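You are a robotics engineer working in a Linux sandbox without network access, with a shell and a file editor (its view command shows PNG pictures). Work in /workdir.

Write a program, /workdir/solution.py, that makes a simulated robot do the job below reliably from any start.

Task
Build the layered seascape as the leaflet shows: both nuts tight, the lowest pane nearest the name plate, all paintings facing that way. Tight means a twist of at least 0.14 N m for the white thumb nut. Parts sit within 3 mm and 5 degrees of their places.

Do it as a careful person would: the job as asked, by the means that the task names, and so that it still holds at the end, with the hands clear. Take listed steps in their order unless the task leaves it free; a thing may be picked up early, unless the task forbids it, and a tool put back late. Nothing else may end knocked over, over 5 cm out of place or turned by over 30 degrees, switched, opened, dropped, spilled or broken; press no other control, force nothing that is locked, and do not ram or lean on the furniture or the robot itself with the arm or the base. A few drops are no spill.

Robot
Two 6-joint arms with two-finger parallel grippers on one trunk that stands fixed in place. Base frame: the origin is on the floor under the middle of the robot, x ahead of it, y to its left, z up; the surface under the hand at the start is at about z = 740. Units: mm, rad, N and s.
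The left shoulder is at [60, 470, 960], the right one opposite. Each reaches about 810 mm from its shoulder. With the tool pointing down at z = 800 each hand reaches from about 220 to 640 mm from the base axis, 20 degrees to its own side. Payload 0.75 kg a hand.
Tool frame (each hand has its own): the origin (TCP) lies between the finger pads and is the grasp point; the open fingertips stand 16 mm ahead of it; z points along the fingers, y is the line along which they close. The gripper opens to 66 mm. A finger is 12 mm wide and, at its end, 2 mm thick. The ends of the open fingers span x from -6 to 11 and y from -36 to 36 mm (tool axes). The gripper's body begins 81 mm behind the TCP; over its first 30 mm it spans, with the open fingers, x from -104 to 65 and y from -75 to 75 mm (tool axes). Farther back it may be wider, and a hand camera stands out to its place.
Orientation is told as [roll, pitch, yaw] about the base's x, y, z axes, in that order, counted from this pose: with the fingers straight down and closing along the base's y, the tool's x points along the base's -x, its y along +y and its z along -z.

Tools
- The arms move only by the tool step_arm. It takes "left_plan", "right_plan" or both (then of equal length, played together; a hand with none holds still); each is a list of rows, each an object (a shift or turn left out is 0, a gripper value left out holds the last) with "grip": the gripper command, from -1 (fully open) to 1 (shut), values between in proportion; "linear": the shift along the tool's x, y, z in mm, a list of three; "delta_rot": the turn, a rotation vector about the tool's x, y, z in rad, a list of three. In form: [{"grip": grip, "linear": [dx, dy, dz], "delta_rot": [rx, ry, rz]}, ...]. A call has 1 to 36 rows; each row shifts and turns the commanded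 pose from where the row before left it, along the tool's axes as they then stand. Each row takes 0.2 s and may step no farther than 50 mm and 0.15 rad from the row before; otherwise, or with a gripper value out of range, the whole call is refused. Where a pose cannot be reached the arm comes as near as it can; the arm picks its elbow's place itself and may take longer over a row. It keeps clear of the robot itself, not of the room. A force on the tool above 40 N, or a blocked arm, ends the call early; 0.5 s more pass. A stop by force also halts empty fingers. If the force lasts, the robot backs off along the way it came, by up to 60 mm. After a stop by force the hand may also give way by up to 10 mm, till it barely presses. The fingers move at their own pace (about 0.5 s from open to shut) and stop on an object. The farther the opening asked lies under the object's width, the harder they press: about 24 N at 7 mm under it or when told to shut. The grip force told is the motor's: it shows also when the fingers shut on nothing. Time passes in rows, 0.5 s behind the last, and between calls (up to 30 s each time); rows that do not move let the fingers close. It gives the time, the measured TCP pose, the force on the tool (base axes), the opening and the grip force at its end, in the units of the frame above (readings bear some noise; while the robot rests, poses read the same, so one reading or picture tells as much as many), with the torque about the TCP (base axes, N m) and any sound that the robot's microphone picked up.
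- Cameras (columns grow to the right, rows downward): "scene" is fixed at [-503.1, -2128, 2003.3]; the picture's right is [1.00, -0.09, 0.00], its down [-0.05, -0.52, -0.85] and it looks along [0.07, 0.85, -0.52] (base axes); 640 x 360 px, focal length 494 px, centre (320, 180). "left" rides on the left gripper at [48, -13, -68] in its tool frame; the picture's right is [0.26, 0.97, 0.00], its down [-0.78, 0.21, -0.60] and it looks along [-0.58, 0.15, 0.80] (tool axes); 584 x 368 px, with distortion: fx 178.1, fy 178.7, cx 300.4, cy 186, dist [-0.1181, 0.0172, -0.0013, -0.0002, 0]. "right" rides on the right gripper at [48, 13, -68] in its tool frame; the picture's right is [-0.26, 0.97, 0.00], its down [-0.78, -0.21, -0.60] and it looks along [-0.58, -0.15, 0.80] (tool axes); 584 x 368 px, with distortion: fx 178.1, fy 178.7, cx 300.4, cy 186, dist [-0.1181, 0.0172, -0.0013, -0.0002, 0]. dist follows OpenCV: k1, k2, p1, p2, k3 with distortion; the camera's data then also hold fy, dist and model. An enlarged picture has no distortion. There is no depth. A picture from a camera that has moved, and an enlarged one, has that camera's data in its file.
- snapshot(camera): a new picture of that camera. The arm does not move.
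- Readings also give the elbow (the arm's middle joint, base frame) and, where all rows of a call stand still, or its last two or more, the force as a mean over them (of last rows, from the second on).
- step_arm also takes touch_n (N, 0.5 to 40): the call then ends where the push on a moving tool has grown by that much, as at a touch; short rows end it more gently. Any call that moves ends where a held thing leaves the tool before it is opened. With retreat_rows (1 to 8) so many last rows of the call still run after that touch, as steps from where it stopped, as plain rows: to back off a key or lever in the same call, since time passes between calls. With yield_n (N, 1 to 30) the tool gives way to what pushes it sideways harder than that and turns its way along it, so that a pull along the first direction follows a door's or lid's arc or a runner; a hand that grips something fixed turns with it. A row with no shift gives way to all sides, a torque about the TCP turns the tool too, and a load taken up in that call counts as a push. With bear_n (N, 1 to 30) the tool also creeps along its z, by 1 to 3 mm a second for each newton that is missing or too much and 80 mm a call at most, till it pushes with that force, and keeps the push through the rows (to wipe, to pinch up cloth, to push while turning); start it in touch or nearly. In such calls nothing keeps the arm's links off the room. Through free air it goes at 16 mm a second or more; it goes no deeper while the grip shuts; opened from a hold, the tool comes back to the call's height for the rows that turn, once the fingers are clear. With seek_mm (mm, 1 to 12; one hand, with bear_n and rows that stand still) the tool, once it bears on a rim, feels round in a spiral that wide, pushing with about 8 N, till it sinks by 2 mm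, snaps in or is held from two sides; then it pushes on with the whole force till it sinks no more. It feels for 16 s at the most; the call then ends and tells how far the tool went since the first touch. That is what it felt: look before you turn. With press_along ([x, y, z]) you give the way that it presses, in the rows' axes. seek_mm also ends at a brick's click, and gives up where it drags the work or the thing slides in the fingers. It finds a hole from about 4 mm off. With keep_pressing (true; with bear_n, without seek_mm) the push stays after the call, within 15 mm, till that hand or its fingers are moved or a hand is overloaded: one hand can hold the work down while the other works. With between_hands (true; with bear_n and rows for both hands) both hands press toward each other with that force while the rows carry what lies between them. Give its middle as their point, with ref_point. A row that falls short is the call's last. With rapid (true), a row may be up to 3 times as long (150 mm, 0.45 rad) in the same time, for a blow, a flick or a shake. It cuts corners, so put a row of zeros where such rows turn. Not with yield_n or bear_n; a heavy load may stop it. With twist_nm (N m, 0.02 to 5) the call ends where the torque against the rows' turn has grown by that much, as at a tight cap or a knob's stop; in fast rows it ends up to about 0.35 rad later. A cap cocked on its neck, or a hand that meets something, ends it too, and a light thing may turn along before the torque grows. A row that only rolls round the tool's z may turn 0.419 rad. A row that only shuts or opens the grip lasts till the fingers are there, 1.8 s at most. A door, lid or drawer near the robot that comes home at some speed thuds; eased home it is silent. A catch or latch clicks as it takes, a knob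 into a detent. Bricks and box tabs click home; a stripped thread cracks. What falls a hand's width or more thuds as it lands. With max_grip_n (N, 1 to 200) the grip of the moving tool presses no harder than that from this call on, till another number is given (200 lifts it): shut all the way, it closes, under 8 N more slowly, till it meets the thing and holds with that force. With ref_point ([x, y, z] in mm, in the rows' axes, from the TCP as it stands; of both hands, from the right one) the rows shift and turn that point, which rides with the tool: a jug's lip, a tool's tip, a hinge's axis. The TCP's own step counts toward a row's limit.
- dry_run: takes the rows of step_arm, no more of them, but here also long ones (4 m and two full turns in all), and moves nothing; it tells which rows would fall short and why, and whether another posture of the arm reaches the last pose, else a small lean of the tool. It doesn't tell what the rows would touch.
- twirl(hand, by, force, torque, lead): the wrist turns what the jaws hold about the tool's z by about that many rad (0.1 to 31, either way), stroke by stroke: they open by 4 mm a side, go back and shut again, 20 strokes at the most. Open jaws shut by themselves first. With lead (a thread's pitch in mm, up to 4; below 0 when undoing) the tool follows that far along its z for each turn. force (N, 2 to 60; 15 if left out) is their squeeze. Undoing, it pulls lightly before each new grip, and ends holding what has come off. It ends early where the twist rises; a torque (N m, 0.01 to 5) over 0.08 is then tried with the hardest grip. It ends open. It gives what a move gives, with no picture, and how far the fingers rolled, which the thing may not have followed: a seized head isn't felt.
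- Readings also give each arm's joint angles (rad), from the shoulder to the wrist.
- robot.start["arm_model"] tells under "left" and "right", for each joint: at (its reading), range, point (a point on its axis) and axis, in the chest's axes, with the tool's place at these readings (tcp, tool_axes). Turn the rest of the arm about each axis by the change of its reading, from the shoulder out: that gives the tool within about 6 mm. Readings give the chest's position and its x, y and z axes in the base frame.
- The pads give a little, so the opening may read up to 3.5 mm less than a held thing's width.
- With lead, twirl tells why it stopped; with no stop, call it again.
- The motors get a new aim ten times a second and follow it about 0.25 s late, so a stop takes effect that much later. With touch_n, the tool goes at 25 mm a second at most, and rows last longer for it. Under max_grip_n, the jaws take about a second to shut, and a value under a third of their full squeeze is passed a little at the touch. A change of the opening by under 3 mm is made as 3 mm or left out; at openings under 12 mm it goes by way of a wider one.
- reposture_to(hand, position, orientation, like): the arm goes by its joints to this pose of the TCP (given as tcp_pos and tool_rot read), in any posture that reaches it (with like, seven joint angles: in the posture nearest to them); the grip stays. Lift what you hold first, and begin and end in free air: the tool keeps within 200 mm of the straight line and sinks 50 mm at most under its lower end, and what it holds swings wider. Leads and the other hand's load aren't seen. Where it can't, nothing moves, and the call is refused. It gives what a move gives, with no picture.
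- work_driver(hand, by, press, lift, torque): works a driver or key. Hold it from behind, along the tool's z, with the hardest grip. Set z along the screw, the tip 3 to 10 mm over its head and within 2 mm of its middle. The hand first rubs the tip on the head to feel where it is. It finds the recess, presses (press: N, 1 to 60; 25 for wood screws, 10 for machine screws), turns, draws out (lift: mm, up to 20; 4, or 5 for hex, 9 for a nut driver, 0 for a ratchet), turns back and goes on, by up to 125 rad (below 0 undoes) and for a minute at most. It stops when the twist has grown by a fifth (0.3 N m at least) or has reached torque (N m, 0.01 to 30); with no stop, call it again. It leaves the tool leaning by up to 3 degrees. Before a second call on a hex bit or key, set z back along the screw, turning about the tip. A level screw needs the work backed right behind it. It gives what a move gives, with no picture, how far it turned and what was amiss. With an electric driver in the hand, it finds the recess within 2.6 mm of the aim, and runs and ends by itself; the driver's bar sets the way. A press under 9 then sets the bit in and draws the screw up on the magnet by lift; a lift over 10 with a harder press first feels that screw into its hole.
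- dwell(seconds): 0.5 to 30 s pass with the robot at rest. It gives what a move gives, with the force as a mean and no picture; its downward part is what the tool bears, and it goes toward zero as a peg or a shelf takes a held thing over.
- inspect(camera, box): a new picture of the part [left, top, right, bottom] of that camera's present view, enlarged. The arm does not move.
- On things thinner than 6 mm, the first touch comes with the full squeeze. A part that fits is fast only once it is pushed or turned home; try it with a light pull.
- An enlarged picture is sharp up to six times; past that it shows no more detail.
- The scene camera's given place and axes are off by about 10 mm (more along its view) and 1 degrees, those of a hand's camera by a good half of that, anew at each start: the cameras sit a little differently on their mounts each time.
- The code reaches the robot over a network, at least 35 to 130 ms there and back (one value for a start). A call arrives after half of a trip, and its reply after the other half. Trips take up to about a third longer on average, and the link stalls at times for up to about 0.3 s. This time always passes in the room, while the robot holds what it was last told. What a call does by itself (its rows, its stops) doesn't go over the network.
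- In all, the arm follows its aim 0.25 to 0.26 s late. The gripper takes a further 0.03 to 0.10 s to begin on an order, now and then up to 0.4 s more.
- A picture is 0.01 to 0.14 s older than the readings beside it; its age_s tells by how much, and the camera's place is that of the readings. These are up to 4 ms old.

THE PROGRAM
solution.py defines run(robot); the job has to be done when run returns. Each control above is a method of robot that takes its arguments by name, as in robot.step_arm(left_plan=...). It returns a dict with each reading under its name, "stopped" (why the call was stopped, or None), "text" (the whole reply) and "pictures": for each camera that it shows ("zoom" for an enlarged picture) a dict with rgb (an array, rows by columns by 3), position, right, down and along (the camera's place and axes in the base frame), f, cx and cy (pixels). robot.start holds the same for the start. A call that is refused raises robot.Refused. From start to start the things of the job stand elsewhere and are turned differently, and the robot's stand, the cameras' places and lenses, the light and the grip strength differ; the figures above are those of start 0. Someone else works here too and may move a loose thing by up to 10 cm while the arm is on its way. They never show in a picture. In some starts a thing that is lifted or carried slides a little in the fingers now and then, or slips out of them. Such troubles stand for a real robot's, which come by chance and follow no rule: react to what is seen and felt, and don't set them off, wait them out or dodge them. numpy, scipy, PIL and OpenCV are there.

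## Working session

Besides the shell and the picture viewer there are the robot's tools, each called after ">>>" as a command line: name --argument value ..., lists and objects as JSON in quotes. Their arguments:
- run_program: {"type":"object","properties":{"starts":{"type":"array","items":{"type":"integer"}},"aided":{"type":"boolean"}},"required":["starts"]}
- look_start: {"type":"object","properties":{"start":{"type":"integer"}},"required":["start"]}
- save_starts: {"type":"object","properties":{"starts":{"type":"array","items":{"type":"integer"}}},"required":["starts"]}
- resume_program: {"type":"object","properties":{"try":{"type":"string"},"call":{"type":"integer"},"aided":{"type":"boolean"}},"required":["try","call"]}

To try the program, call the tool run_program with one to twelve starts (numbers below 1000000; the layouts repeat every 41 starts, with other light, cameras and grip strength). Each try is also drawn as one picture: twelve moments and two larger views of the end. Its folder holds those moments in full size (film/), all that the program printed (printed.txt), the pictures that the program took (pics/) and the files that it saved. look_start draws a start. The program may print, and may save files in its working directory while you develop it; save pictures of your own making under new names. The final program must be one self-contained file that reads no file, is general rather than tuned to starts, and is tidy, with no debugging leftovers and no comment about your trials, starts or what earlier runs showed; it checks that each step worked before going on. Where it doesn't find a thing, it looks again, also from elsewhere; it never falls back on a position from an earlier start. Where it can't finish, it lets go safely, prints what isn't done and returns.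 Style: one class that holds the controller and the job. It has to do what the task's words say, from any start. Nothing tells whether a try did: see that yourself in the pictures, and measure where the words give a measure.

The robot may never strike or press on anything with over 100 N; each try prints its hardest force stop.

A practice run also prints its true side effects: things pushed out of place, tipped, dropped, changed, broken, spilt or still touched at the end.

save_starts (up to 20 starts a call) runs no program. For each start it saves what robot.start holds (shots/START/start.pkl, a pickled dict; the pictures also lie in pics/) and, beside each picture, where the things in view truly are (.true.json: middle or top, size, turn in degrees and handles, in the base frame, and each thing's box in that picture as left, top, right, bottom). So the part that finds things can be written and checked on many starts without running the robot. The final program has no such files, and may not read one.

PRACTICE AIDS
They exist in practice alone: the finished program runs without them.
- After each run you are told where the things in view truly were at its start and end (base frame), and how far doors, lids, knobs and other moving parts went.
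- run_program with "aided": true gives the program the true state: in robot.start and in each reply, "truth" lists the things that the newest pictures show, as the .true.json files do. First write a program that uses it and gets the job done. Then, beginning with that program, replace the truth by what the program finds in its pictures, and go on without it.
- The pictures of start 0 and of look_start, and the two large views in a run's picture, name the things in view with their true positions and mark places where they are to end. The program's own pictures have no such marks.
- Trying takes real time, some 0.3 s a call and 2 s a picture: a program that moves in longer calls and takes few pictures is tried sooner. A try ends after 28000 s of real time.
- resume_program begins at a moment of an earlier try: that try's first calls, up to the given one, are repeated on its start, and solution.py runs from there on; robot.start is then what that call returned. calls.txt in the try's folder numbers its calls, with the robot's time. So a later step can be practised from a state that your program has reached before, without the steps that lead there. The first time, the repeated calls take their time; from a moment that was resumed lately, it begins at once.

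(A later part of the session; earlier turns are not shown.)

```bash
cd /workdir; wc -l src/*.py dev/*.py; cat src/a_geom.py
```

```text
   170 src/a_geom.py
   349 src/b_shapes.py
   270 src/c_core.py
   170 src/d_motion.py
   144 src/e_find.py
    65 src/f_plan.py
    16 dev/e1.py
    31 dev/e2.py
    26 dev/e3.py
    34 dev/e4.py
    17 dev/e5.py
     9 dev/e6.py
    38 dev/env.py
    14 dev/kin0.py
    58 dev/lib0.py
    41 dev/p1.py
    20 dev/rec.py
    10 dev/t1.py
    24 dev/t2.py
    18 dev/t3.py
    40 dev/t4.py
    25 dev/t5.py
     9 dev/t6.py
    49 dev/t7.py
    19 dev/t8.py
    46 dev/tune.py
    18 dev/u1.py
    12 dev/u2.py
    17 dev/u3.py
    19 dev/u4.py
    13 dev/u5.py
   125 dev/v0.py
     8 dev/w1.py
    16 dev/w10.py
    10 dev/w11.py
     9 dev/w12.py
    25 dev/w2.py
    19 dev/w3.py
     5 dev/w4.py
    18 dev/w5.py
    19 dev/w6.py
    10 dev/w7.py
    21 dev/w8.py
    17 dev/w9.py
    11 dev/x1.py
    27 dev/x2.py
    15 dev/x3.py
  2146 total
"""Builds the layered seascape: light bar, rails, thumb nuts, then the panes.

The hand cameras fit edge models of the parts. One Kalman filter holds the
errors of both arms and the poses of all parts, so that every picture also
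calibrates the arm that took it. Units are mm and rad; poses are 4 x 4
matrices, and the geometry helpers work on stacks of them.
"""
import itertools
from types import SimpleNamespace as Record

import cv2
import numpy as np
from numpy import degrees, pi, radians
from numpy.linalg import inv, norm
from scipy.spatial import ConvexHull, KDTree
from scipy.spatial.transform import Rotation

X, Y, Z = np.eye(3)
SIDE = {"left": 1, "right": -1}
OTHER = {"left": "right", "right": "left"}
DOWN = np.diag([-1.0, 1, -1, 1])            # the tool at roll = pitch = yaw = 0
FLOOR = 750.0                               # top of the felt board
TABLE = 740.0


# ---------------------------------------------------------------- geometry

def pose(turn=(0, 0, 0), shift=(0, 0, 0)):
    """The pose with this rotation vector and this position."""
    turn, shift = np.broadcast_arrays(np.asarray(turn, float), np.asarray(shift, float))
    M = np.zeros(turn.shape[:-1] + (4, 4))
    M[..., :3, :3] = Rotation.from_rotvec(turn.reshape(-1, 3).copy()).as_matrix().reshape(turn.shape + (3,))
    M[..., :3, 3], M[..., 3, 3] = shift, 1
    return M


def spin(axis, angle):
    return pose(np.multiply.outer(angle, axis))


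def move(shift):
    return pose(shift=shift)


def twist(M):
    """Rotation vector and position of a pose, as six numbers."""
    turn = Rotation.from_matrix(M[..., :3, :3].reshape(-1, 3, 3)).as_rotvec()
    return np.concatenate([turn.reshape(M.shape[:-2] + (3,)), M[..., :3, 3]], -1)


def untwist(t):
    return pose(t[..., :3], t[..., 3:])


def adjoint(M):
    """Turns a small twist about the frame M into one about the frame that M is given in."""
    turn = M[:3, :3]
    return np.block([[turn, np.zeros((3, 3))], [np.cross(M[:3, 3], turn, axis=0), turn]])


def carry(M, points):
    """Points moved by a pose."""
    return np.asarray(points, float) @ np.swapaxes(M[..., :3, :3], -1, -2) + (
        M[..., None, :3, 3] if np.ndim(points) > 1 else M[..., :3, 3])


def yaw_of(M):
    return np.arctan2(M[..., 1, 0], M[..., 0, 0])


def wrap(angle):
    return (angle + pi) % (2 * pi) - pi


def flat(x, y, yaw, z=FLOOR):
    """The pose of a thing that stands upright."""
    return pose(np.multiply.outer(yaw, Z), np.stack(np.broadcast_arrays(x, y, z), -1))


def line(a, b, step=20):
    """Poses from just after a to b, along a straight line."""
    way = twist(inv(a) @ b)
    count = 1 + int(max(norm(way[3:]), 150 * norm(way[:3])) / step)
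    return a @ untwist(np.outer(np.arange(1, count + 1) / count, way))


def reading_pose(reply, hand):
    turn = Rotation.from_euler("xyz", reply[hand + "_tool_rot"]).as_rotvec()
    return pose(turn, reply[hand + "_tcp_pos"]) @ DOWN


# ---------------------------------------------------------------- the arms

JOINT_LOW = np.array([-2.0, -1.7, 0.2, -3.0, 0.3, -3.02])
JOINT_HIGH = np.array([2.6, 1.2, 2.9, 3.0, 2.17, 3.02])
JOINT_FRICTION = np.array([2.0, 7.8, 6.3, 3.0, 4.5, 2.0]) / 1000
JOINT_GIVE = np.array([0, -3.35, -1.6, -9.0, -10.0, 0]) / 1000      # rad per N m of weight
REACH = 598.0                               # shoulder to wrist
UPPER_ARM = np.array([59.55, 0, 300])


def shoulder(hand):
    return np.array([60.0, 470 * SIDE[hand], 960])


def links(hand, q):
    """The frames of the six joints, and last that of the tool."""
    axes = (-SIDE[hand] * Z, Y, Y) + (-SIDE[hand] * Z, Y, -SIDE[hand] * Z)
    steps = (shoulder(hand), 0 * Z, UPPER_ARM, 300 * Z, 0 * Z, 0 * Z)
    frames = [np.eye(4)]
    for k, (axis, step) in enumerate(zip(axes, steps)):
        frames.append(frames[-1] @ pose(np.multiply.outer(q[..., k], axis), step))
    return frames[1:] + [frames[-1] @ move(200 * Z)], axes


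def forward(hand, q):
    return links(hand, q)[0][-1]


def stretch(hand, M):
    """Distance from the shoulder to the wrist."""
    return norm(M[..., :3, 3] - 200 * M[..., :3, 2] - shoulder(hand), axis=-1)


def backward(hand, M):
    """Joint angles for a tool pose, elbow up."""
    wrist = M[..., :3, 3] - 200 * M[..., :3, 2] - shoulder(hand)
    upper, crook = norm(UPPER_ARM), np.arctan2(UPPER_ARM[0], UPPER_ARM[2])
    bend = np.arccos(np.clip((norm(wrist, axis=-1) ** 2 - upper ** 2 - 9e4) / (600 * upper), -1, 1))
    bearing = np.arctan2(wrist[..., 1], wrist[..., 0])
    slope = (np.arctan2(norm(wrist[..., :2], axis=-1), wrist[..., 2])
             - np.arctan2(300 * np.sin(bend), upper + 300 * np.cos(bend)))
    W = spin(Y, -slope - bend) @ spin(Z, -bearing) @ M
    side = SIDE[hand]
    return np.stack([-side * bearing, slope - crook, bend + crook,
                     -side * np.arctan2(W[..., 1, 2], W[..., 0, 2]),
                     np.arccos(np.clip(W[..., 2, 2], -1, 1)),
                     -side * np.arctan2(W[..., 2, 1], -W[..., 2, 0])], -1)


def weight_torques(hand, q):
    """Torque (N m) of the arm's own weight about each joint."""
    frames, axes = links(hand, q)
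    masses = ((1, 0.8, UPPER_ARM * 0.6), (2, 0.7, 170 * Z), (5, 0.9, 90 * Z))
    total = np.zeros(np.shape(q))
    for link, mass, centre in masses:
        point = carry(frames[link], centre)
        for k in range(1, min(link, 4) + 1):
            lever = np.cross(point - frames[k][..., :3, 3], -9.8e-3 * mass * Z)
            total[..., k] += ((frames[k][..., :3, :3] @ axes[k]) * lever).sum(-1)
    return total


def within_reach(hand, M):
    """The pose, drawn level toward the shoulder as far as the arm's length asks."""
    wrist = M[:3, 3] - 200 * M[:3, 2] - shoulder(hand)
    share = np.sqrt(max(REACH ** 2 - wrist[2] ** 2, 0)) / norm(wrist[:2])
    return move(min(share - 1, 0) * wrist * [1, 1, 0]) @ M


def effort(hand, M):
    """How awkward a pose is for the arm; infinite where it can't be reached."""
    q, length = backward(hand, M), stretch(hand, M)
    spare = np.minimum(q - JOINT_LOW, JOINT_HIGH - q).min(-1)
    cost = (np.maximum(length - 560, 0) / 20) ** 2 + (np.maximum(0.3 - spare, 0) / 0.2) ** 2
    return np.where((length < REACH) & (spare > 0) & (M[..., 0, 3] > 215), cost, np.inf)


def grip_for(opening):
    return float(np.clip(1 - opening / 33, -1, 1))
```

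```bash
cd /workdir; cat src/b_shapes.py
```

```text
# ---------------------------------------------------------------- shapes

def box(x0, x1, y0, y1, z0, z1):
    return np.array(list(itertools.product((x0, x1), (y0, y1), (z0, z1))), float)


def rod(x, y, *rings, sides=16):
    """A solid of revolution from its (radius, height) rings."""
    angles = np.arange(sides) * 2 * pi / sides
    return np.array([[x + r * np.cos(a), y + r * np.sin(a), z] for r, z in rings for a in angles])


def planes_of(corners):
    planes = ConvexHull(corners).equations
    return planes[np.unique(np.round(planes, 4) + 0.0, axis=0, return_index=True)[1]]


def edge_samples(a, b, left, right, step):
    """Rows of point, stretch of edge, and the normals on its two sides."""
    count = max(1, round(norm(b - a) / step))
    return [np.r_[a + (b - a) * (k + 0.5) / count, (b - a) / count, left, right] for k in range(count)]


def model(solids, marks=(), step=2.5, coarse=None):
    """The edges of a union of convex solids, and of marks drawn on level faces.

    The coarse boxes stand for the shape where it hides or hinders something.
    """
    hulls = [planes_of(corners) for corners in solids]
    rows, owner = [], []
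    for number, corners in enumerate(solids):
        hull = ConvexHull(corners)
        normals = hull.equations[:, :3]
        for face, corner in itertools.product(range(len(normals)), range(3)):
            beside = hull.neighbors[face, corner]
            if beside > face and normals[face] @ normals[beside] < 0.9999:
                ends = corners[np.delete(hull.simplices[face], corner)]
                rows += edge_samples(*ends, normals[face], normals[beside], step)
        owner += [number] * (len(rows) - len(owner))
    rows, owner = np.array(rows), np.array(owner)
    angles = (np.arange(24)[:, None] + 0.37) * pi / 12
    across = np.cross(rows[:, 3:6] / norm(rows[:, 3:6], axis=1)[:, None], rows[:, 6:9])
    probes = rows[:, None, :3] + 0.1 * (np.cos(angles) * rows[:, None, 6:9] + np.sin(angles) * across[:, None])
    inside = np.array([(probes @ h[:, :3].T + h[:, 3] < 1e-6).all(2) for h in hulls])
    filled = inside.any(0).sum(1)
    joint = filled > inside[owner, np.arange(len(rows))].sum(1)
    rows[joint, 6:] = 0
    rows = list(rows[~joint | ((filled != 12) & (filled < 23))])
    for outline in marks:
        for a, b in zip(outline, np.roll(outline, -1, 0)):
            rows += edge_samples(a, b, Z, Z, step)
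    rows = np.array(rows)
    bend = (rows[:, 6:9] * rows[:, 9:]).sum(1)
    coarse = coarse or [np.vstack(solids)]
    return Record(points=rows[:, :3], along=rows[:, 3:6], left=rows[:, 6:9], right=rows[:, 9:],
                  smooth=(bend > 0.9) & (bend < 0.9999), hulls=hulls, corners=coarse[0],
                  outer=[planes_of(c) for c in coarse], cloud=np.vstack([cloud(c, 2.4 * step) for c in coarse]))


def cloud(corners, step):
    """Points all over the faces of a box."""
    low, high = corners.min(0), corners.max(0)
    grid = np.array(list(itertools.product(*(np.linspace(a, b, 2 + int((b - a) / step)) for a, b in zip(low, high)))))
    return grid[((grid == low) | (grid == high)).any(1)]


def hidden(hulls, eye, points):
    """Which points lie behind one of these convex solids."""
    rays = points - eye
    length = norm(rays, axis=1)
    result = np.zeros(len(points), bool)
    for planes in hulls:
        slope = rays @ planes[:, :3].T / length[:, None]
        meet = -(planes[:, :3] @ eye + planes[:, 3] + 0.05) / np.where(abs(slope) < 1e-9, 1e-9, slope)
        leave = np.minimum(np.where(slope >= 0, meet, np.inf).min(1), length - 0.4)
        result |= np.where(slope < 0, meet, 0).max(1) < leave
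    return result


DECK = 22.0                                 # top of the base
CHANNEL_FLOOR = 13.2
PIN_Y = 71.6
STUD_TOP = 56.0
RAIL_HOLE_Y = 6.0
RAIL_HEIGHT = 26.0
NOTCH_FLOOR = 9.0
PITCH = 22.0                                # from notch to notch
PANES = {"sand": 50, "surf": 62, "wave": 74, "boat": 86, "lighthouse": 98, "hill": 110, "sunset": 122}
HOLDERS = [(-200, -275), (-215, 275), (-90, -275), (-130, 275), (-45, 275), (25, -295), (47, 295)]


def base_model():
    """The base, which stands on low feet; its name plate is on the face toward -x."""
    solids, pins = [box(-92, 92, -92, 92, 2.8, CHANNEL_FLOOR)], []
    for s in (1, -1):
        solids += [box(-92, 92, 11.7 * s, 92 * s, CHANNEL_FLOOR, DECK),
                   box(75.8 * s, 92 * s, -11.7, 11.7, CHANNEL_FLOOR, DECK)]
        pins += [rod(x, PIN_Y * s, (3, DECK), (3, DECK + 12.6), (1.9, DECK + 14.2)) for x in (-66, 66)]
        pins.append(rod(0, PIN_Y * s, (2.7, DECK), (2.7, STUD_TOP - 0.8), (1.9, STUD_TOP)))
    return model(solids + pins, coarse=[box(-92, 92, -92, 92, 0, DECK)] + pins)


def rail_model():
    """A rail; its notches open toward -y."""
    solids = [box(-86, 86, -4.9, 17, 0, RAIL_HEIGHT), box(-86, 86, -16.5, -4.9, 0, NOTCH_FLOOR)]
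    tooth = [(8, NOTCH_FLOOR), (8, RAIL_HEIGHT - 4.1), (6.2, RAIL_HEIGHT + 0.06)]
    for middle in (np.arange(8) - 3.5) * PITCH:
        solids.append(np.array([[middle + x * s, y, z] for x, z in tooth for s in (1, -1) for y in (-16.5, -4.9)]))
    return model(solids, [rod(x, RAIL_HOLE_Y, (3.5, RAIL_HEIGHT)) for x in (-66, 0, 66)])


def bar_model():
    lamp = np.array([[-3.2, -3.7, 16], [3.2, -3.7, 16], [3.2, 3.7, 16], [-3.2, 3.7, 16]])
    return model([box(-74.7, 74.7, -10.8, 10.8, 0.2, 15.4)], [lamp + 21.1 * k * X for k in range(-3, 4)],
                 coarse=[box(-75, 75, -11, 11, 0, 16)])


def nut_model():
    """A thumb nut, its open end down. Only its top has a sharp rim."""
    shape = model([rod(0, 0, (7.9, 0), (7.9, 3.1), sides=32),
                   rod(0, 0, (7.9, 3.1), (10.35, 5.3), (10.35, 16.6), (9.1, 18), sides=32)])
    shape.smooth = shape.points[:, 2] < 17.9
    return shape


def pane_model(height):
    """A pane; its painting faces -y."""
    return model([box(-60, 60, -2.5, 2.5, 0, height)])


def board_model():
    """The felt of the board with the pairs of strips that hold the panes."""
    strips = [box(x + 3.1 * s, x + 10.9 * s, y - 35, y + 35, 0, 11.7) for x, y in HOLDERS for s in (1, -1)]
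    return model([box(-273, 273, -378.5, 378.5, -0.5, 0)] + strips, step=4, coarse=strips)


def leaflet_model():
    """The leaflet on its stand; z runs up the sheet."""
    return model([box(0, 12, -210, 210, 0, 300)], step=8)


LEAFLET_ON_BOARD = pose(radians(28) * Y, 76 * X)


def finger_corners(side, opening):
    """The wedge of a finger and the bulge behind it, in the tool frame."""
    waist = [[-13.8, 3.4, -20], [12, 3.4, -20], [15.7, 19, -20], [-12, 19, -20]]
    wedge = np.vstack([box(-1, 9, 0, 1.7, 16.2, 16.2), waist])
    bulge = np.vstack([waist, box(-27, 29, 5, 31, -76, -40)])
    return [(corners + opening / 2 * Y) * [1, side, 1] for corners in (wedge, bulge)]


# The hand in the tool frame: slide, both cameras, wrist.
HAND_SOLIDS = [box(-22, 26, -77, 77, -102, -76), box(20, 66, -26, 26, -92, -64),
               box(-114, -40, -24, 24, -137, -90), box(-42, 42, -42, 42, -245, -102)]
HAND_CLOUD = np.vstack([cloud(corners, 20) for corners in HAND_SOLIDS + [box(-25, 25, -60, 60, -76, 16)]])
PINCH = np.array([3.0, 0, 9])               # where the pads bear


def hand_solids(opening):
    return finger_corners(1, opening) + finger_corners(-1, opening) + HAND_SOLIDS


def grasps(offsets, height, turns, leans):
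    """Tool poses in a thing's frame. The jaws close level; an upright tool is centred on its own axis."""
    offset, turn, lean = (a.ravel() for a in np.meshgrid(offsets, turns, radians(leans)))
    pinch = PINCH - np.outer(lean == 0, PINCH * X)
    return move(np.outer(offset, X) + height * Z) @ spin(Z, turn) @ spin(Y, lean) @ DOWN @ move(-pinch)


def fingers_model(opening):
    """The outlines of the two fingertips."""
    shape = model([finger_corners(side, opening)[0] for side in (1, -1)], step=1.5)
    shape.smooth[:] = True
    near_tip = shape.points[:, 2] > -10
    for field in ("points", "along", "left", "right", "smooth"):
        setattr(shape, field, getattr(shape, field)[near_tip])
    return shape


# ---------------------------------------------------------------- pictures

CLEAR_RAY = np.array([-0.17, 0, 0.985])     # the middle of what a hand camera sees beside the fingers


def project(view, points, lens):
    """Pixels of points given in the camera's frame; lens holds the errors of focal length and centre."""
    xy = points[..., :2] / np.maximum(points[..., 2:], 1e-3)
    r2 = np.minimum((xy * xy).sum(-1, keepdims=True), 25)
    k1, k2, p1, p2, k3 = view.dist
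    a, b = xy[..., :1], xy[..., 1:]
    xy = xy * (1 + r2 * (k1 + r2 * (k2 + r2 * k3))) + np.concatenate(
        [2 * p1 * a * b + p2 * (r2 + 2 * a * a), p1 * (r2 + 2 * b * b) + 2 * p2 * a * b], -1)
    return (xy * (1 + lens[..., :1]) + lens[..., 1:]) * view.focal + view.centre


def sample(image, pixels):
    return cv2.remap(image, pixels[..., 0].astype(np.float32), pixels[..., 1].astype(np.float32),
                     cv2.INTER_LINEAR, borderMode=cv2.BORDER_REPLICATE)


def in_sight(view, points, lens, blockers):
    """Which points of the camera's frame the picture shows."""
    pixels = project(view, points, lens)
    shown = (points[:, 2] > 15) & (pixels > 3).all(1) & (pixels < np.array(view.image.shape[1::-1]) - 4).all(1)
    for hulls, M in blockers:
        back = inv(M)
        shown[shown] = ~hidden(hulls, back[:3, 3], carry(back, points[shown]))
    return shown


def visible_edges(view, shape, M, lens, blockers):
    """The shape's edges in the picture, and how each moves across itself with the pose and the lens."""
    eye = inv(M)[:3, 3]
    left, right = (((eye - shape.points) * normals).sum(1) >= 0 for normals in (shape.left, shape.right))
    pick = np.flatnonzero(np.where(shape.smooth, left != right, left | right))
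    pick = pick[in_sight(view, carry(M, shape.points[pick]), lens, blockers)]
    pick = pick[~hidden(shape.hulls, eye, shape.points[pick])]
    if len(pick) < 8:
        return None
    points = shape.points[pick]
    pixels = project(view, carry(M, points), lens)
    along = project(view, carry(M, points + shape.along[pick]), lens) - pixels
    length = norm(along, axis=1) + 1e-9
    normal = along[:, ::-1] * [1, -1] / length[:, None]
    nudges = np.diag([1e-5] * 3 + [1e-3] * 3 + [1e-5] * 3)
    moved = project(view, carry(M @ untwist(nudges[:, :6]), points), lens + nudges[:, None, 6:])
    return Record(pixels=pixels, normal=normal, weight=np.minimum(length, 6) / 6, pick=pick,
                  slope=((moved - pixels) * normal).sum(2).T / nudges.diagonal())


def edge_peaks(view, edges, reach):
    """Offsets and strengths of the best few picture edges across each model edge."""
    offsets = np.arange(-reach - 1.5, reach + 1.51, 0.5)
    across = edges.pixels[:, None] + offsets[:, None] * edges.normal[:, None]
    along = (edges.normal[:, ::-1] * [1, -1])[:, None]
    profile = sum(sample(view.image, across + k * along) for k in (-1.5, -0.5, 0.5, 1.5)) / 4
    change = norm(profile[:, 4:] - profile[:, :-4], axis=2)
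    before, here, after = change[:, :-2], change[:, 1:-1], change[:, 2:]
    contrast = here / (profile[:, 3:-3].mean(2) + 70)
    strength = np.where((here > before) & (here >= after), np.clip((contrast - 0.025) / 0.12, 0, 1), 0)
    offset = offsets[3:-3] + 0.25 * (before - after) / np.minimum(before - 2 * here + after, -1e-6)
    best = np.argsort(-(strength > 0).astype(float) * contrast, axis=1)[:, :3 + int(reach / 8)]
    return np.take_along_axis(offset, best, 1), np.take_along_axis(strength, best, 1)


def fit_edges(view, shape, M, lens, spread, blockers):
    """Fits a shape expected at M in the camera's frame; spread is the covariance of pose and lens.

    Gives the pose and lens found, the share of the edges that the picture
    bears out, and what the picture alone tells about the nine numbers.
    """
    rng = np.random.default_rng(0)
    prior = inv(spread)
    gone = np.zeros(9)
    for width, starts in ((1.0, 80), (0.3, 24), (0.0, 1), (0.0, 1)):
        edges = visible_edges(view, shape, M, lens, blockers)
        if edges is None:
            return None
        J = edges.slope
        doubt = width * np.percentile(np.sqrt((J @ spread * J).sum(1)), 80)
        reach = np.clip(round(3 * doubt), 3, 50)
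        offset, strength = edge_peaks(view, edges, reach)
        steps = rng.standard_normal((starts, 9)) @ np.linalg.cholesky(spread).T * width
        steps[0] = 0
        for scale in np.geomspace(np.clip(doubt / 2, 1.2, 8), 1.0, 8 if width else 3):
            miss = offset - (steps @ J.T)[:, :, None]
            pull = strength / (1 + (miss / scale) ** 2) ** 2
            miss = np.take_along_axis(miss, pull.argmax(2)[..., None], 2)[..., 0]
            pull = pull.max(2) * edges.weight / scale ** 2
            information = (pull[..., None] * J).transpose(0, 2, 1) @ J
            push = (pull * miss) @ J
            step = np.linalg.solve(information + prior, (push - (steps + gone) @ prior)[..., None])[..., 0]
            steps += step
        miss = offset - (steps @ J.T)[:, :, None]
        support = (strength * np.exp(-(miss / 1.2) ** 2)).max(2) @ edges.weight
        best = np.argmax(support - 0.5 * ((steps + gone) @ prior * (steps + gone)).sum(1))
        M, lens, gone = M @ untwist(steps[best, :6]), lens + steps[best, 6:], gone + steps[best]
    return Record(pose=M, lens=lens, share=support[0] / edges.weight.sum(), size=edges.weight.sum(),
                  information=information[0], push=push[0] - information[0] @ step[0],
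                  surprise=np.sqrt(gone @ prior @ gone))


CELL = 2.5                                  # of the top view of the table
GRID = np.stack(np.meshgrid(np.arange(170, 850, CELL), np.arange(-520, 680, CELL), indexing="ij"), -1)


def warmth(logs):
    return logs[..., 0] - logs[..., 2]


def whiteness(logs):
    return logs[..., 2] - 0.5 * abs(warmth(logs) - 0.1)


def brownness(logs):
    return 0.7 * warmth(logs) - logs[..., 1]


def patches(feature, known, size, gap, yaws, count):
    """Rectangles in a top view where the feature is higher than on all four sides: (contrast, x, y, yaw)."""
    side = int(norm(feature.shape)) + 1
    half, rim = np.array(size) / 2 / CELL, 3
    best, best_yaw = np.full(feature.shape, -9.0), np.zeros(feature.shape)
    for yaw in yaws:
        turn = cv2.getRotationMatrix2D((feature.shape[1] / 2, feature.shape[0] / 2), -degrees(yaw), 1)
        turn[:, 2] += side / 2 - np.array(feature.shape[::-1]) / 2
        layers = cv2.warpAffine(np.dstack([feature * known, known, feature ** 2 * known]).astype(np.float32),
                                turn, (side, side))
        inner = cv2.blur(layers, tuple(int(h * 0.85) * 2 + 1 for h in half[::-1]))
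        mean = inner[..., 0] / (inner[..., 1] + 1e-6)
        rough = np.sqrt(np.maximum(inner[..., 2] / (inner[..., 1] + 1e-6) - mean ** 2, 0))
        steps = []
        for axis in (0, 1):
            kernel = [rim, rim]
            kernel[axis] = int(half[1 - axis]) * 2 + 1
            strip = cv2.blur(layers[..., :2], tuple(kernel))
            for sign in (1, -1):
                beside = np.roll(strip, sign * round(half[axis] + gap / CELL + rim / 2), axis)
                steps.append((mean * beside[..., 1] - beside[..., 0]) / np.maximum(beside[..., 1], 0.5))
        score = (np.min(steps, 0) + np.mean(steps, 0) - rough) / 2 * (inner[..., 1] > 0.5)
        score = cv2.warpAffine(score, turn, feature.shape[::-1], flags=cv2.WARP_INVERSE_MAP | cv2.INTER_LINEAR)
        best_yaw[score > best], best = yaw, np.maximum(best, score)
    found = []
    for _ in range(count):
        cell = np.unravel_index(best.argmax(), best.shape)
        found.append((best[cell], *GRID[cell], best_yaw[cell]))
        best[norm(GRID - GRID[cell], axis=2) < max(size) / 4 + 12] = -9
    return found


def find_board(warm, known):
    """Where the felt's rim and the holders best fit a top view of warmth."""
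    side = np.arange(-270.0, 100, 5)
    rims = [(np.c_[side, 0 * side + 380 * s], [0, s]) for s in (1, -1)]
    rims.append((np.c_[np.full(150, -275.0), np.linspace(-375, 375, 150)], [-1, 0]))
    rims += [(np.c_[np.full(12, x - 11.0), np.linspace(y - 25, y + 25, 12)], [1, 0]) for x, y in HOLDERS]
    warmer, colder = (np.vstack([points + 6 * s * np.array(way) for points, way in rims]) for s in (1, -1))
    warm = np.where(known, np.clip(warm, -0.1, 0.6), 0.25).astype(np.float32)
    best = (-np.inf,)
    for yaw in radians(np.arange(-30, 30.1, 1.5)):
        kernel = np.zeros((401, 401), np.float32)
        for points, sign in ((warmer, 1), (colder, -1)):
            np.add.at(kernel, tuple(np.round(points @ spin(Z, yaw)[:2, :2].T / CELL + 200).astype(int).T), sign)
        score = cv2.filter2D(warm, -1, cv2.GaussianBlur(kernel, (0, 0), 1), borderType=cv2.BORDER_REPLICATE)
        best = max(best, (score.max(), *GRID[np.unravel_index(score.argmax(), score.shape)], yaw))
    return flat(*best[1:])
```

```bash
cd /workdir; cat src/c_core.py
```

```text
# Prior spread of an arm's errors: joint zeros, sag, shoulder, camera mount, lens, passing slack.
ARM_SPREAD = np.r_[[0.025] * 3, [0.035] * 2, 0.05, 0.002, 0.003, 0.02, 0.02, 0.004, 0.004, 2.0,
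                   [0.01] * 3, [4.0] * 3, 0.01, 0.01, 0.01, 0.0012, 0.0015, 0.0015, [0.003] * 3]
ZEROS, SAG, ROOT, MOUNT, LENS, SLACK = (slice(a, b) for a, b in itertools.pairwise((0, 6, 10, 13, 19, 22, 28)))


# What no single fit is trusted beyond: turn, shift, lens (as variances).
FIT_FLOOR = np.array([0.0015] * 3 + [0.15] * 3 + [0.001] * 3) ** 2


def resting(M, shift, yaw):
    """Covariance of the pose of a thing that lies on something level."""
    return spread_about(inv(move(M[:3, 3])) @ M, [0.003, 0.003, yaw, shift, shift, 0.25])


def spread_about(M, deviations):
    """Covariance of a thing's pose M, from deviations about the axes of the frame that M is given in."""
    change = adjoint(inv(M)) * deviations
    return change @ change.T


IN_HOLDER = np.diag([0.012, 0.003, 0.005, 2.0, 0.5, 0.3]) ** 2
IN_SEAT = np.diag([0.004, 0.003, 0.004, 0.4, 0.4, 0.2]) ** 2
SLIP = np.array([0.003, 0.03, 0.003, 2.0, 0.15, 2.0])      # of a held thing, about the tool's axes

# Where the left hand looks from: x, y, z, and in degrees its yaw and its lean ahead and outward.
SURVEY = ((310, 320, 1000, 0, 0, 0), (330, 200, 960, 70, 10, -20), (320, 120, 990, 20, 12, 0),
          (400, 130, 1000, -90, 0, 0), (440, 110, 980, -30, 25, -15), (600, 280, 1010, -90, 18, 0),
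          (480, 330, 1010, -20, 5, 0))


HOVER = 35.0                                # the hand looks from this far over a grasp
SPREAD = 16.0                               # the jaws open this much wider than a thing

BAR_SEATS = flat(0, 0, np.array([0, pi]), CHANNEL_FLOOR)


def rail_seat(side):
    return flat(0, side * (PIN_Y - RAIL_HOLE_Y), (1 - side) * pi / 2, DECK)


def nut_seat(side):
    return flat(0, side * PIN_Y, 0, DECK + RAIL_HEIGHT)


def pane_seat(number):
    return flat((number - 3) * PITCH, 0, -pi / 2, DECK + NOTCH_FLOOR)


def upright_only(nut):
    """Rules out the grasps that can't spin the nut about its axis."""
    return np.where(nut.grasps[:, 2, 2] < -0.999, 0, np.inf)


class SeascapeBuilder:
    """Controller and job."""

    def __init__(self, robot):
        self.robot = robot
        self.reply = robot.start
        self.state = np.zeros(2 * len(ARM_SPREAD))
        self.cov = np.diag(np.tile(ARM_SPREAD, 2) ** 2)
        self.things = []
        self.arms = {}
        for number, hand in enumerate(SIDE):
            q = backward(hand, reading_pose(self.reply, hand))
            self.arms[hand] = Record(block=np.arange(len(ARM_SPREAD)) + number * len(ARM_SPREAD),
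                                     q=q, slack_at=q, aim=q, way=np.zeros(6), trim=np.zeros((2, 6)), held=None)
        for hand, arm in self.arms.items():
            arm.wide = self.view_of(hand, robot.start["pictures"][hand])
        leans, both_ways = np.arange(-56, 57, 8), (0, pi)
        self.base = self.add("base", base_model(), least_size=25, least_share=0.6)
        self.board = self.add("board", board_model(), least_size=25, least_share=0.5)
        self.leaflet = self.add("leaflet", leaflet_model())
        self.bar = self.add("light bar", bar_model(), least_size=12, least_share=0.6, feature=whiteness, width=22,
                            grasps=grasps((-40, -20, 0, 20, 40), 14.5, both_ways, leans))
        self.rails = [self.add("rail", rail_model(), least_size=15, least_share=0.52, feature=brownness, width=33.5,
                               grasps=grasps((-33, -11, 11, 33), 16, both_ways, leans)) for _ in range(2)]
        self.nuts = [self.add("nut", nut_model(), least_size=4, least_share=0.55, feature=whiteness, width=20,
                              grasps=grasps(0, 11, np.arange(12) * pi / 6, leans[1::2])) for _ in range(2)]
        self.panes = [self.add(name + " pane", pane_model(height), least_size=10, least_share=0.42, width=5,
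                               grasps=grasps((-20, -10, 0, 10, 20), height - 13, both_ways, leans))
                      for name, height in PANES.items()]

    # ------------------------------------------------------------ estimation

    def bend(self, hand, q, errors):
        """How far the joints truly are from their readings."""
        sag = np.zeros(errors.shape[:-1] + (6,))
        sag[..., 1:5] = errors[..., SAG]
        return errors[..., ZEROS] + errors[..., SLACK] + sag * weight_torques(hand, q)

    def root(self, hand, errors):
        lean = errors[..., ROOT]
        return pose(lean * [1, 1, 0], shoulder(hand) + lean * Z) @ move(-shoulder(hand))

    def tool(self, hand, q=None, state=None):
        """Where the tool truly is at these joint readings."""
        arm = self.arms[hand]
        q = arm.q if q is None else q
        errors = (self.state if state is None else state)[..., arm.block]
        return self.root(hand, errors) @ forward(hand, q + self.bend(hand, q, errors))

    def joints(self, hand, M):
        """The joint readings at which the tool truly is at M."""
        errors = self.state[self.arms[hand].block]
        q = backward(hand, inv(self.root(hand, errors)) @ M)
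        return q - self.bend(hand, q, errors)

    def camera(self, view, state=None):
        state = self.state if state is None else state
        mount = untwist(state[..., self.arms[view.hand].block[MOUNT]])
        return self.tool(view.hand, view.q, state) @ view.mount @ mount

    def lens(self, view, state=None):
        return (self.state if state is None else state)[..., self.arms[view.hand].block[LENS]]

    def frame(self, carrier, state=None):
        """The pose of a hand or a thing; with None, of the room."""
        state = self.state if state is None else state
        if carrier is None:
            return np.eye(4)
        if isinstance(carrier, str):
            return self.tool(carrier, state=state)
        return self.frame(carrier.carrier, state) @ carrier.pose @ untwist(state[..., carrier.block])

    def add(self, name, shape, **more):
        """A new thing, not yet found."""
        size = len(self.state)
        self.state, self.cov = np.pad(self.state, (0, 6)), np.pad(self.cov, (0, 6))
        thing = Record(name=name, shape=shape, block=np.arange(size, size + 6), carrier=None, pose=None, **more)
        self.things.append(thing)
        return thing

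    def known(self, thing):
        return thing.pose is not None and (not isinstance(thing.carrier, Record) or self.known(thing.carrier))

    def put(self, thing, carrier, M, spread):
        """Forgets where the thing was: it is at M in its carrier's frame."""
        thing.carrier, thing.pose = carrier, M
        self.cov[thing.block] = self.cov[:, thing.block] = 0
        self.doubt(thing, spread)

    def doubt(self, thing, spread):
        self.cov[np.ix_(thing.block, thing.block)] += spread

    def expect(self, view, place, about=None):
        """The pose in the camera's frame, the lens, and their slopes over the state.

        place gives the pose in the room for a stack of states.
        """
        states = self.state + 1e-5 * np.eye(len(self.state) + 1)[:, 1:]
        M = inv(self.camera(view, states)) @ place(states)
        values = np.c_[twist(inv(M[0] if about is None else about) @ M), self.lens(view, states)]
        return M[0], values[0], (values[1:] - values[0]).T / 1e-5

    def blockers(self, view, thing):
        """What may hide the thing, in the camera's frame."""
        back = inv(self.camera(view))
        result = [(other.shape.outer, back @ self.frame(other))
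                  for other in self.things if other is not thing and self.known(other)]
        return result + [(hulls, back @ self.tool(hand, q)) for hand, q, hulls in view.hands]

    def sight(self, view, shape, place, blockers, more=0):
        """Fits a shape near where it is expected; more adds to the covariance of its pose."""
        self.attend(view.hand, view.q)
        M, values, slopes = self.expect(view, place)
        spread = slopes @ self.cov @ slopes.T + np.diag(FIT_FLOOR)
        spread[:6, :6] += more
        return fit_edges(view, shape, M, values[6:], spread, blockers)

    def absorb(self, view, place, fit):
        """Kalman update with a fit."""
        soften = inv(np.eye(9) + fit.information * FIT_FLOOR)
        information, push = soften @ fit.information, soften @ fit.push
        before = self.state
        for _ in range(2):
            _, values, slopes = self.expect(view, place, fit.pose)
            miss = values - np.r_[np.zeros(6), fit.lens] + slopes @ (before - self.state)
            gain = self.cov @ slopes.T @ inv(np.eye(9) + information @ slopes @ self.cov @ slopes.T)
            self.state = before + gain @ (push - information @ miss)
        self.cov -= gain @ information @ slopes @ self.cov
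        self.cov = (self.cov + self.cov.T) / 2
        for thing in self.things:
            if thing.pose is not None:
                thing.pose = thing.pose @ untwist(self.state[thing.block])
            self.state[thing.block] = 0

    def see(self, view, thing, motion=None):
        """Takes in what the picture tells of the thing. False if it isn't there, None if out of sight.

        motion is the covariance of a usual move since it was last seen; far less and far more are tried too.
        """
        def place(states):
            return self.frame(thing, states)
        blockers, best = self.blockers(view, thing), None
        for level, more in enumerate([0] if motion is None else [0.01 * motion, motion, 16 * motion]):
            fit = self.sight(view, thing.shape, place, blockers, more)
            if fit is None or fit.size < thing.least_size:
                continue
            merit = fit.share - 0.04 * level - 0.04 * max(fit.surprise - 3.5, 0)
            if best is None or merit > best[0]:
                best = merit, fit, more
        if best is None:
            return None
        if best[0] < thing.least_share:
            return False
        self.doubt(thing, best[2])
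        self.absorb(view, place, best[1])
        return True

    def see_fingers(self, view):
        """The fingertips show how the camera sits on the hand."""
        def place(states):
            return self.tool(view.hand, view.q, states)
        fit = self.sight(view, fingers_model(self.opening(view.hand)), place, [])
        if fit is not None and fit.share > 0.6:
            self.absorb(view, place, fit)

    def view_of(self, hand, picture):
        axes = np.eye(4)
        axes[:3] = np.array([picture[key] for key in ("right", "down", "along", "position")]).T
        hands = [(name, arm.q, [planes_of(corners) - [0, 0, 0, 1 if name == hand else 4]
                                for corners in hand_solids(self.opening(name))[:4 if name == hand else None]])
                 for name, arm in self.arms.items()]
        return Record(hand=hand, q=self.arms[hand].q, image=picture["rgb"].astype(np.float32), hands=hands,
                      mount=inv(reading_pose(self.reply, hand)) @ untwist(twist(axes)),
                      focal=np.array([picture["f"], picture.get("fy", picture["f"])]),
                      centre=np.array([picture["cx"], picture["cy"]]) - 0.5,
                      dist=picture.get("dist", np.zeros(5)))

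    def opening(self, hand):
        return self.reply[hand + "_opening"]

    def attend(self, hand, q):
        """Makes the arm's slack that of this posture: it changes as the arm moves."""
        arm = self.arms[hand]
        travel = abs(q - arm.slack_at).max()
        if travel > 0.002:
            slack, kept = arm.block[SLACK], 0.95 * np.exp(-travel / 0.6)
            self.state[slack] *= kept
            self.cov[slack] *= kept
            self.cov[:, slack] *= kept
            self.cov[slack, slack] += (1 - kept ** 2) * ARM_SPREAD[SLACK] ** 2
            arm.slack_at = q

    def call(self, control, **arguments):
        reply = getattr(self.robot, control)(**arguments)
        if "left_tcp_pos" in reply:
            self.reply = reply
            for hand, arm in self.arms.items():
                arm.q = backward(hand, reading_pose(reply, hand))
                self.attend(hand, arm.q)
        return reply

    def photograph(self, hand, points=None):
        """A new picture: of the whole view, or enlarged round these points of the room."""
        arm = self.arms[hand]
        if points is None:
            return self.view_of(hand, self.call("snapshot", camera=hand)["pictures"][hand])
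        wide = Record(**{**vars(arm.wide), "q": arm.q})
        pixels = project(wide, carry(inv(self.camera(wide)), points), self.lens(wide))
        size = np.array(wide.image.shape[1::-1])
        low, high = np.clip(pixels.min(0) - 8, 0, size), np.clip(pixels.max(0) + 8, 0, size)
        half = size * np.clip(((high - low) / size).max(), 0.2, 1) / 2
        middle = np.clip((low + high) / 2, half, size - half)
        part = [int(round(v)) for v in np.r_[middle - half, middle + half]]
        return self.view_of(hand, self.call("inspect", camera=hand, box=part)["pictures"]["zoom"])
```

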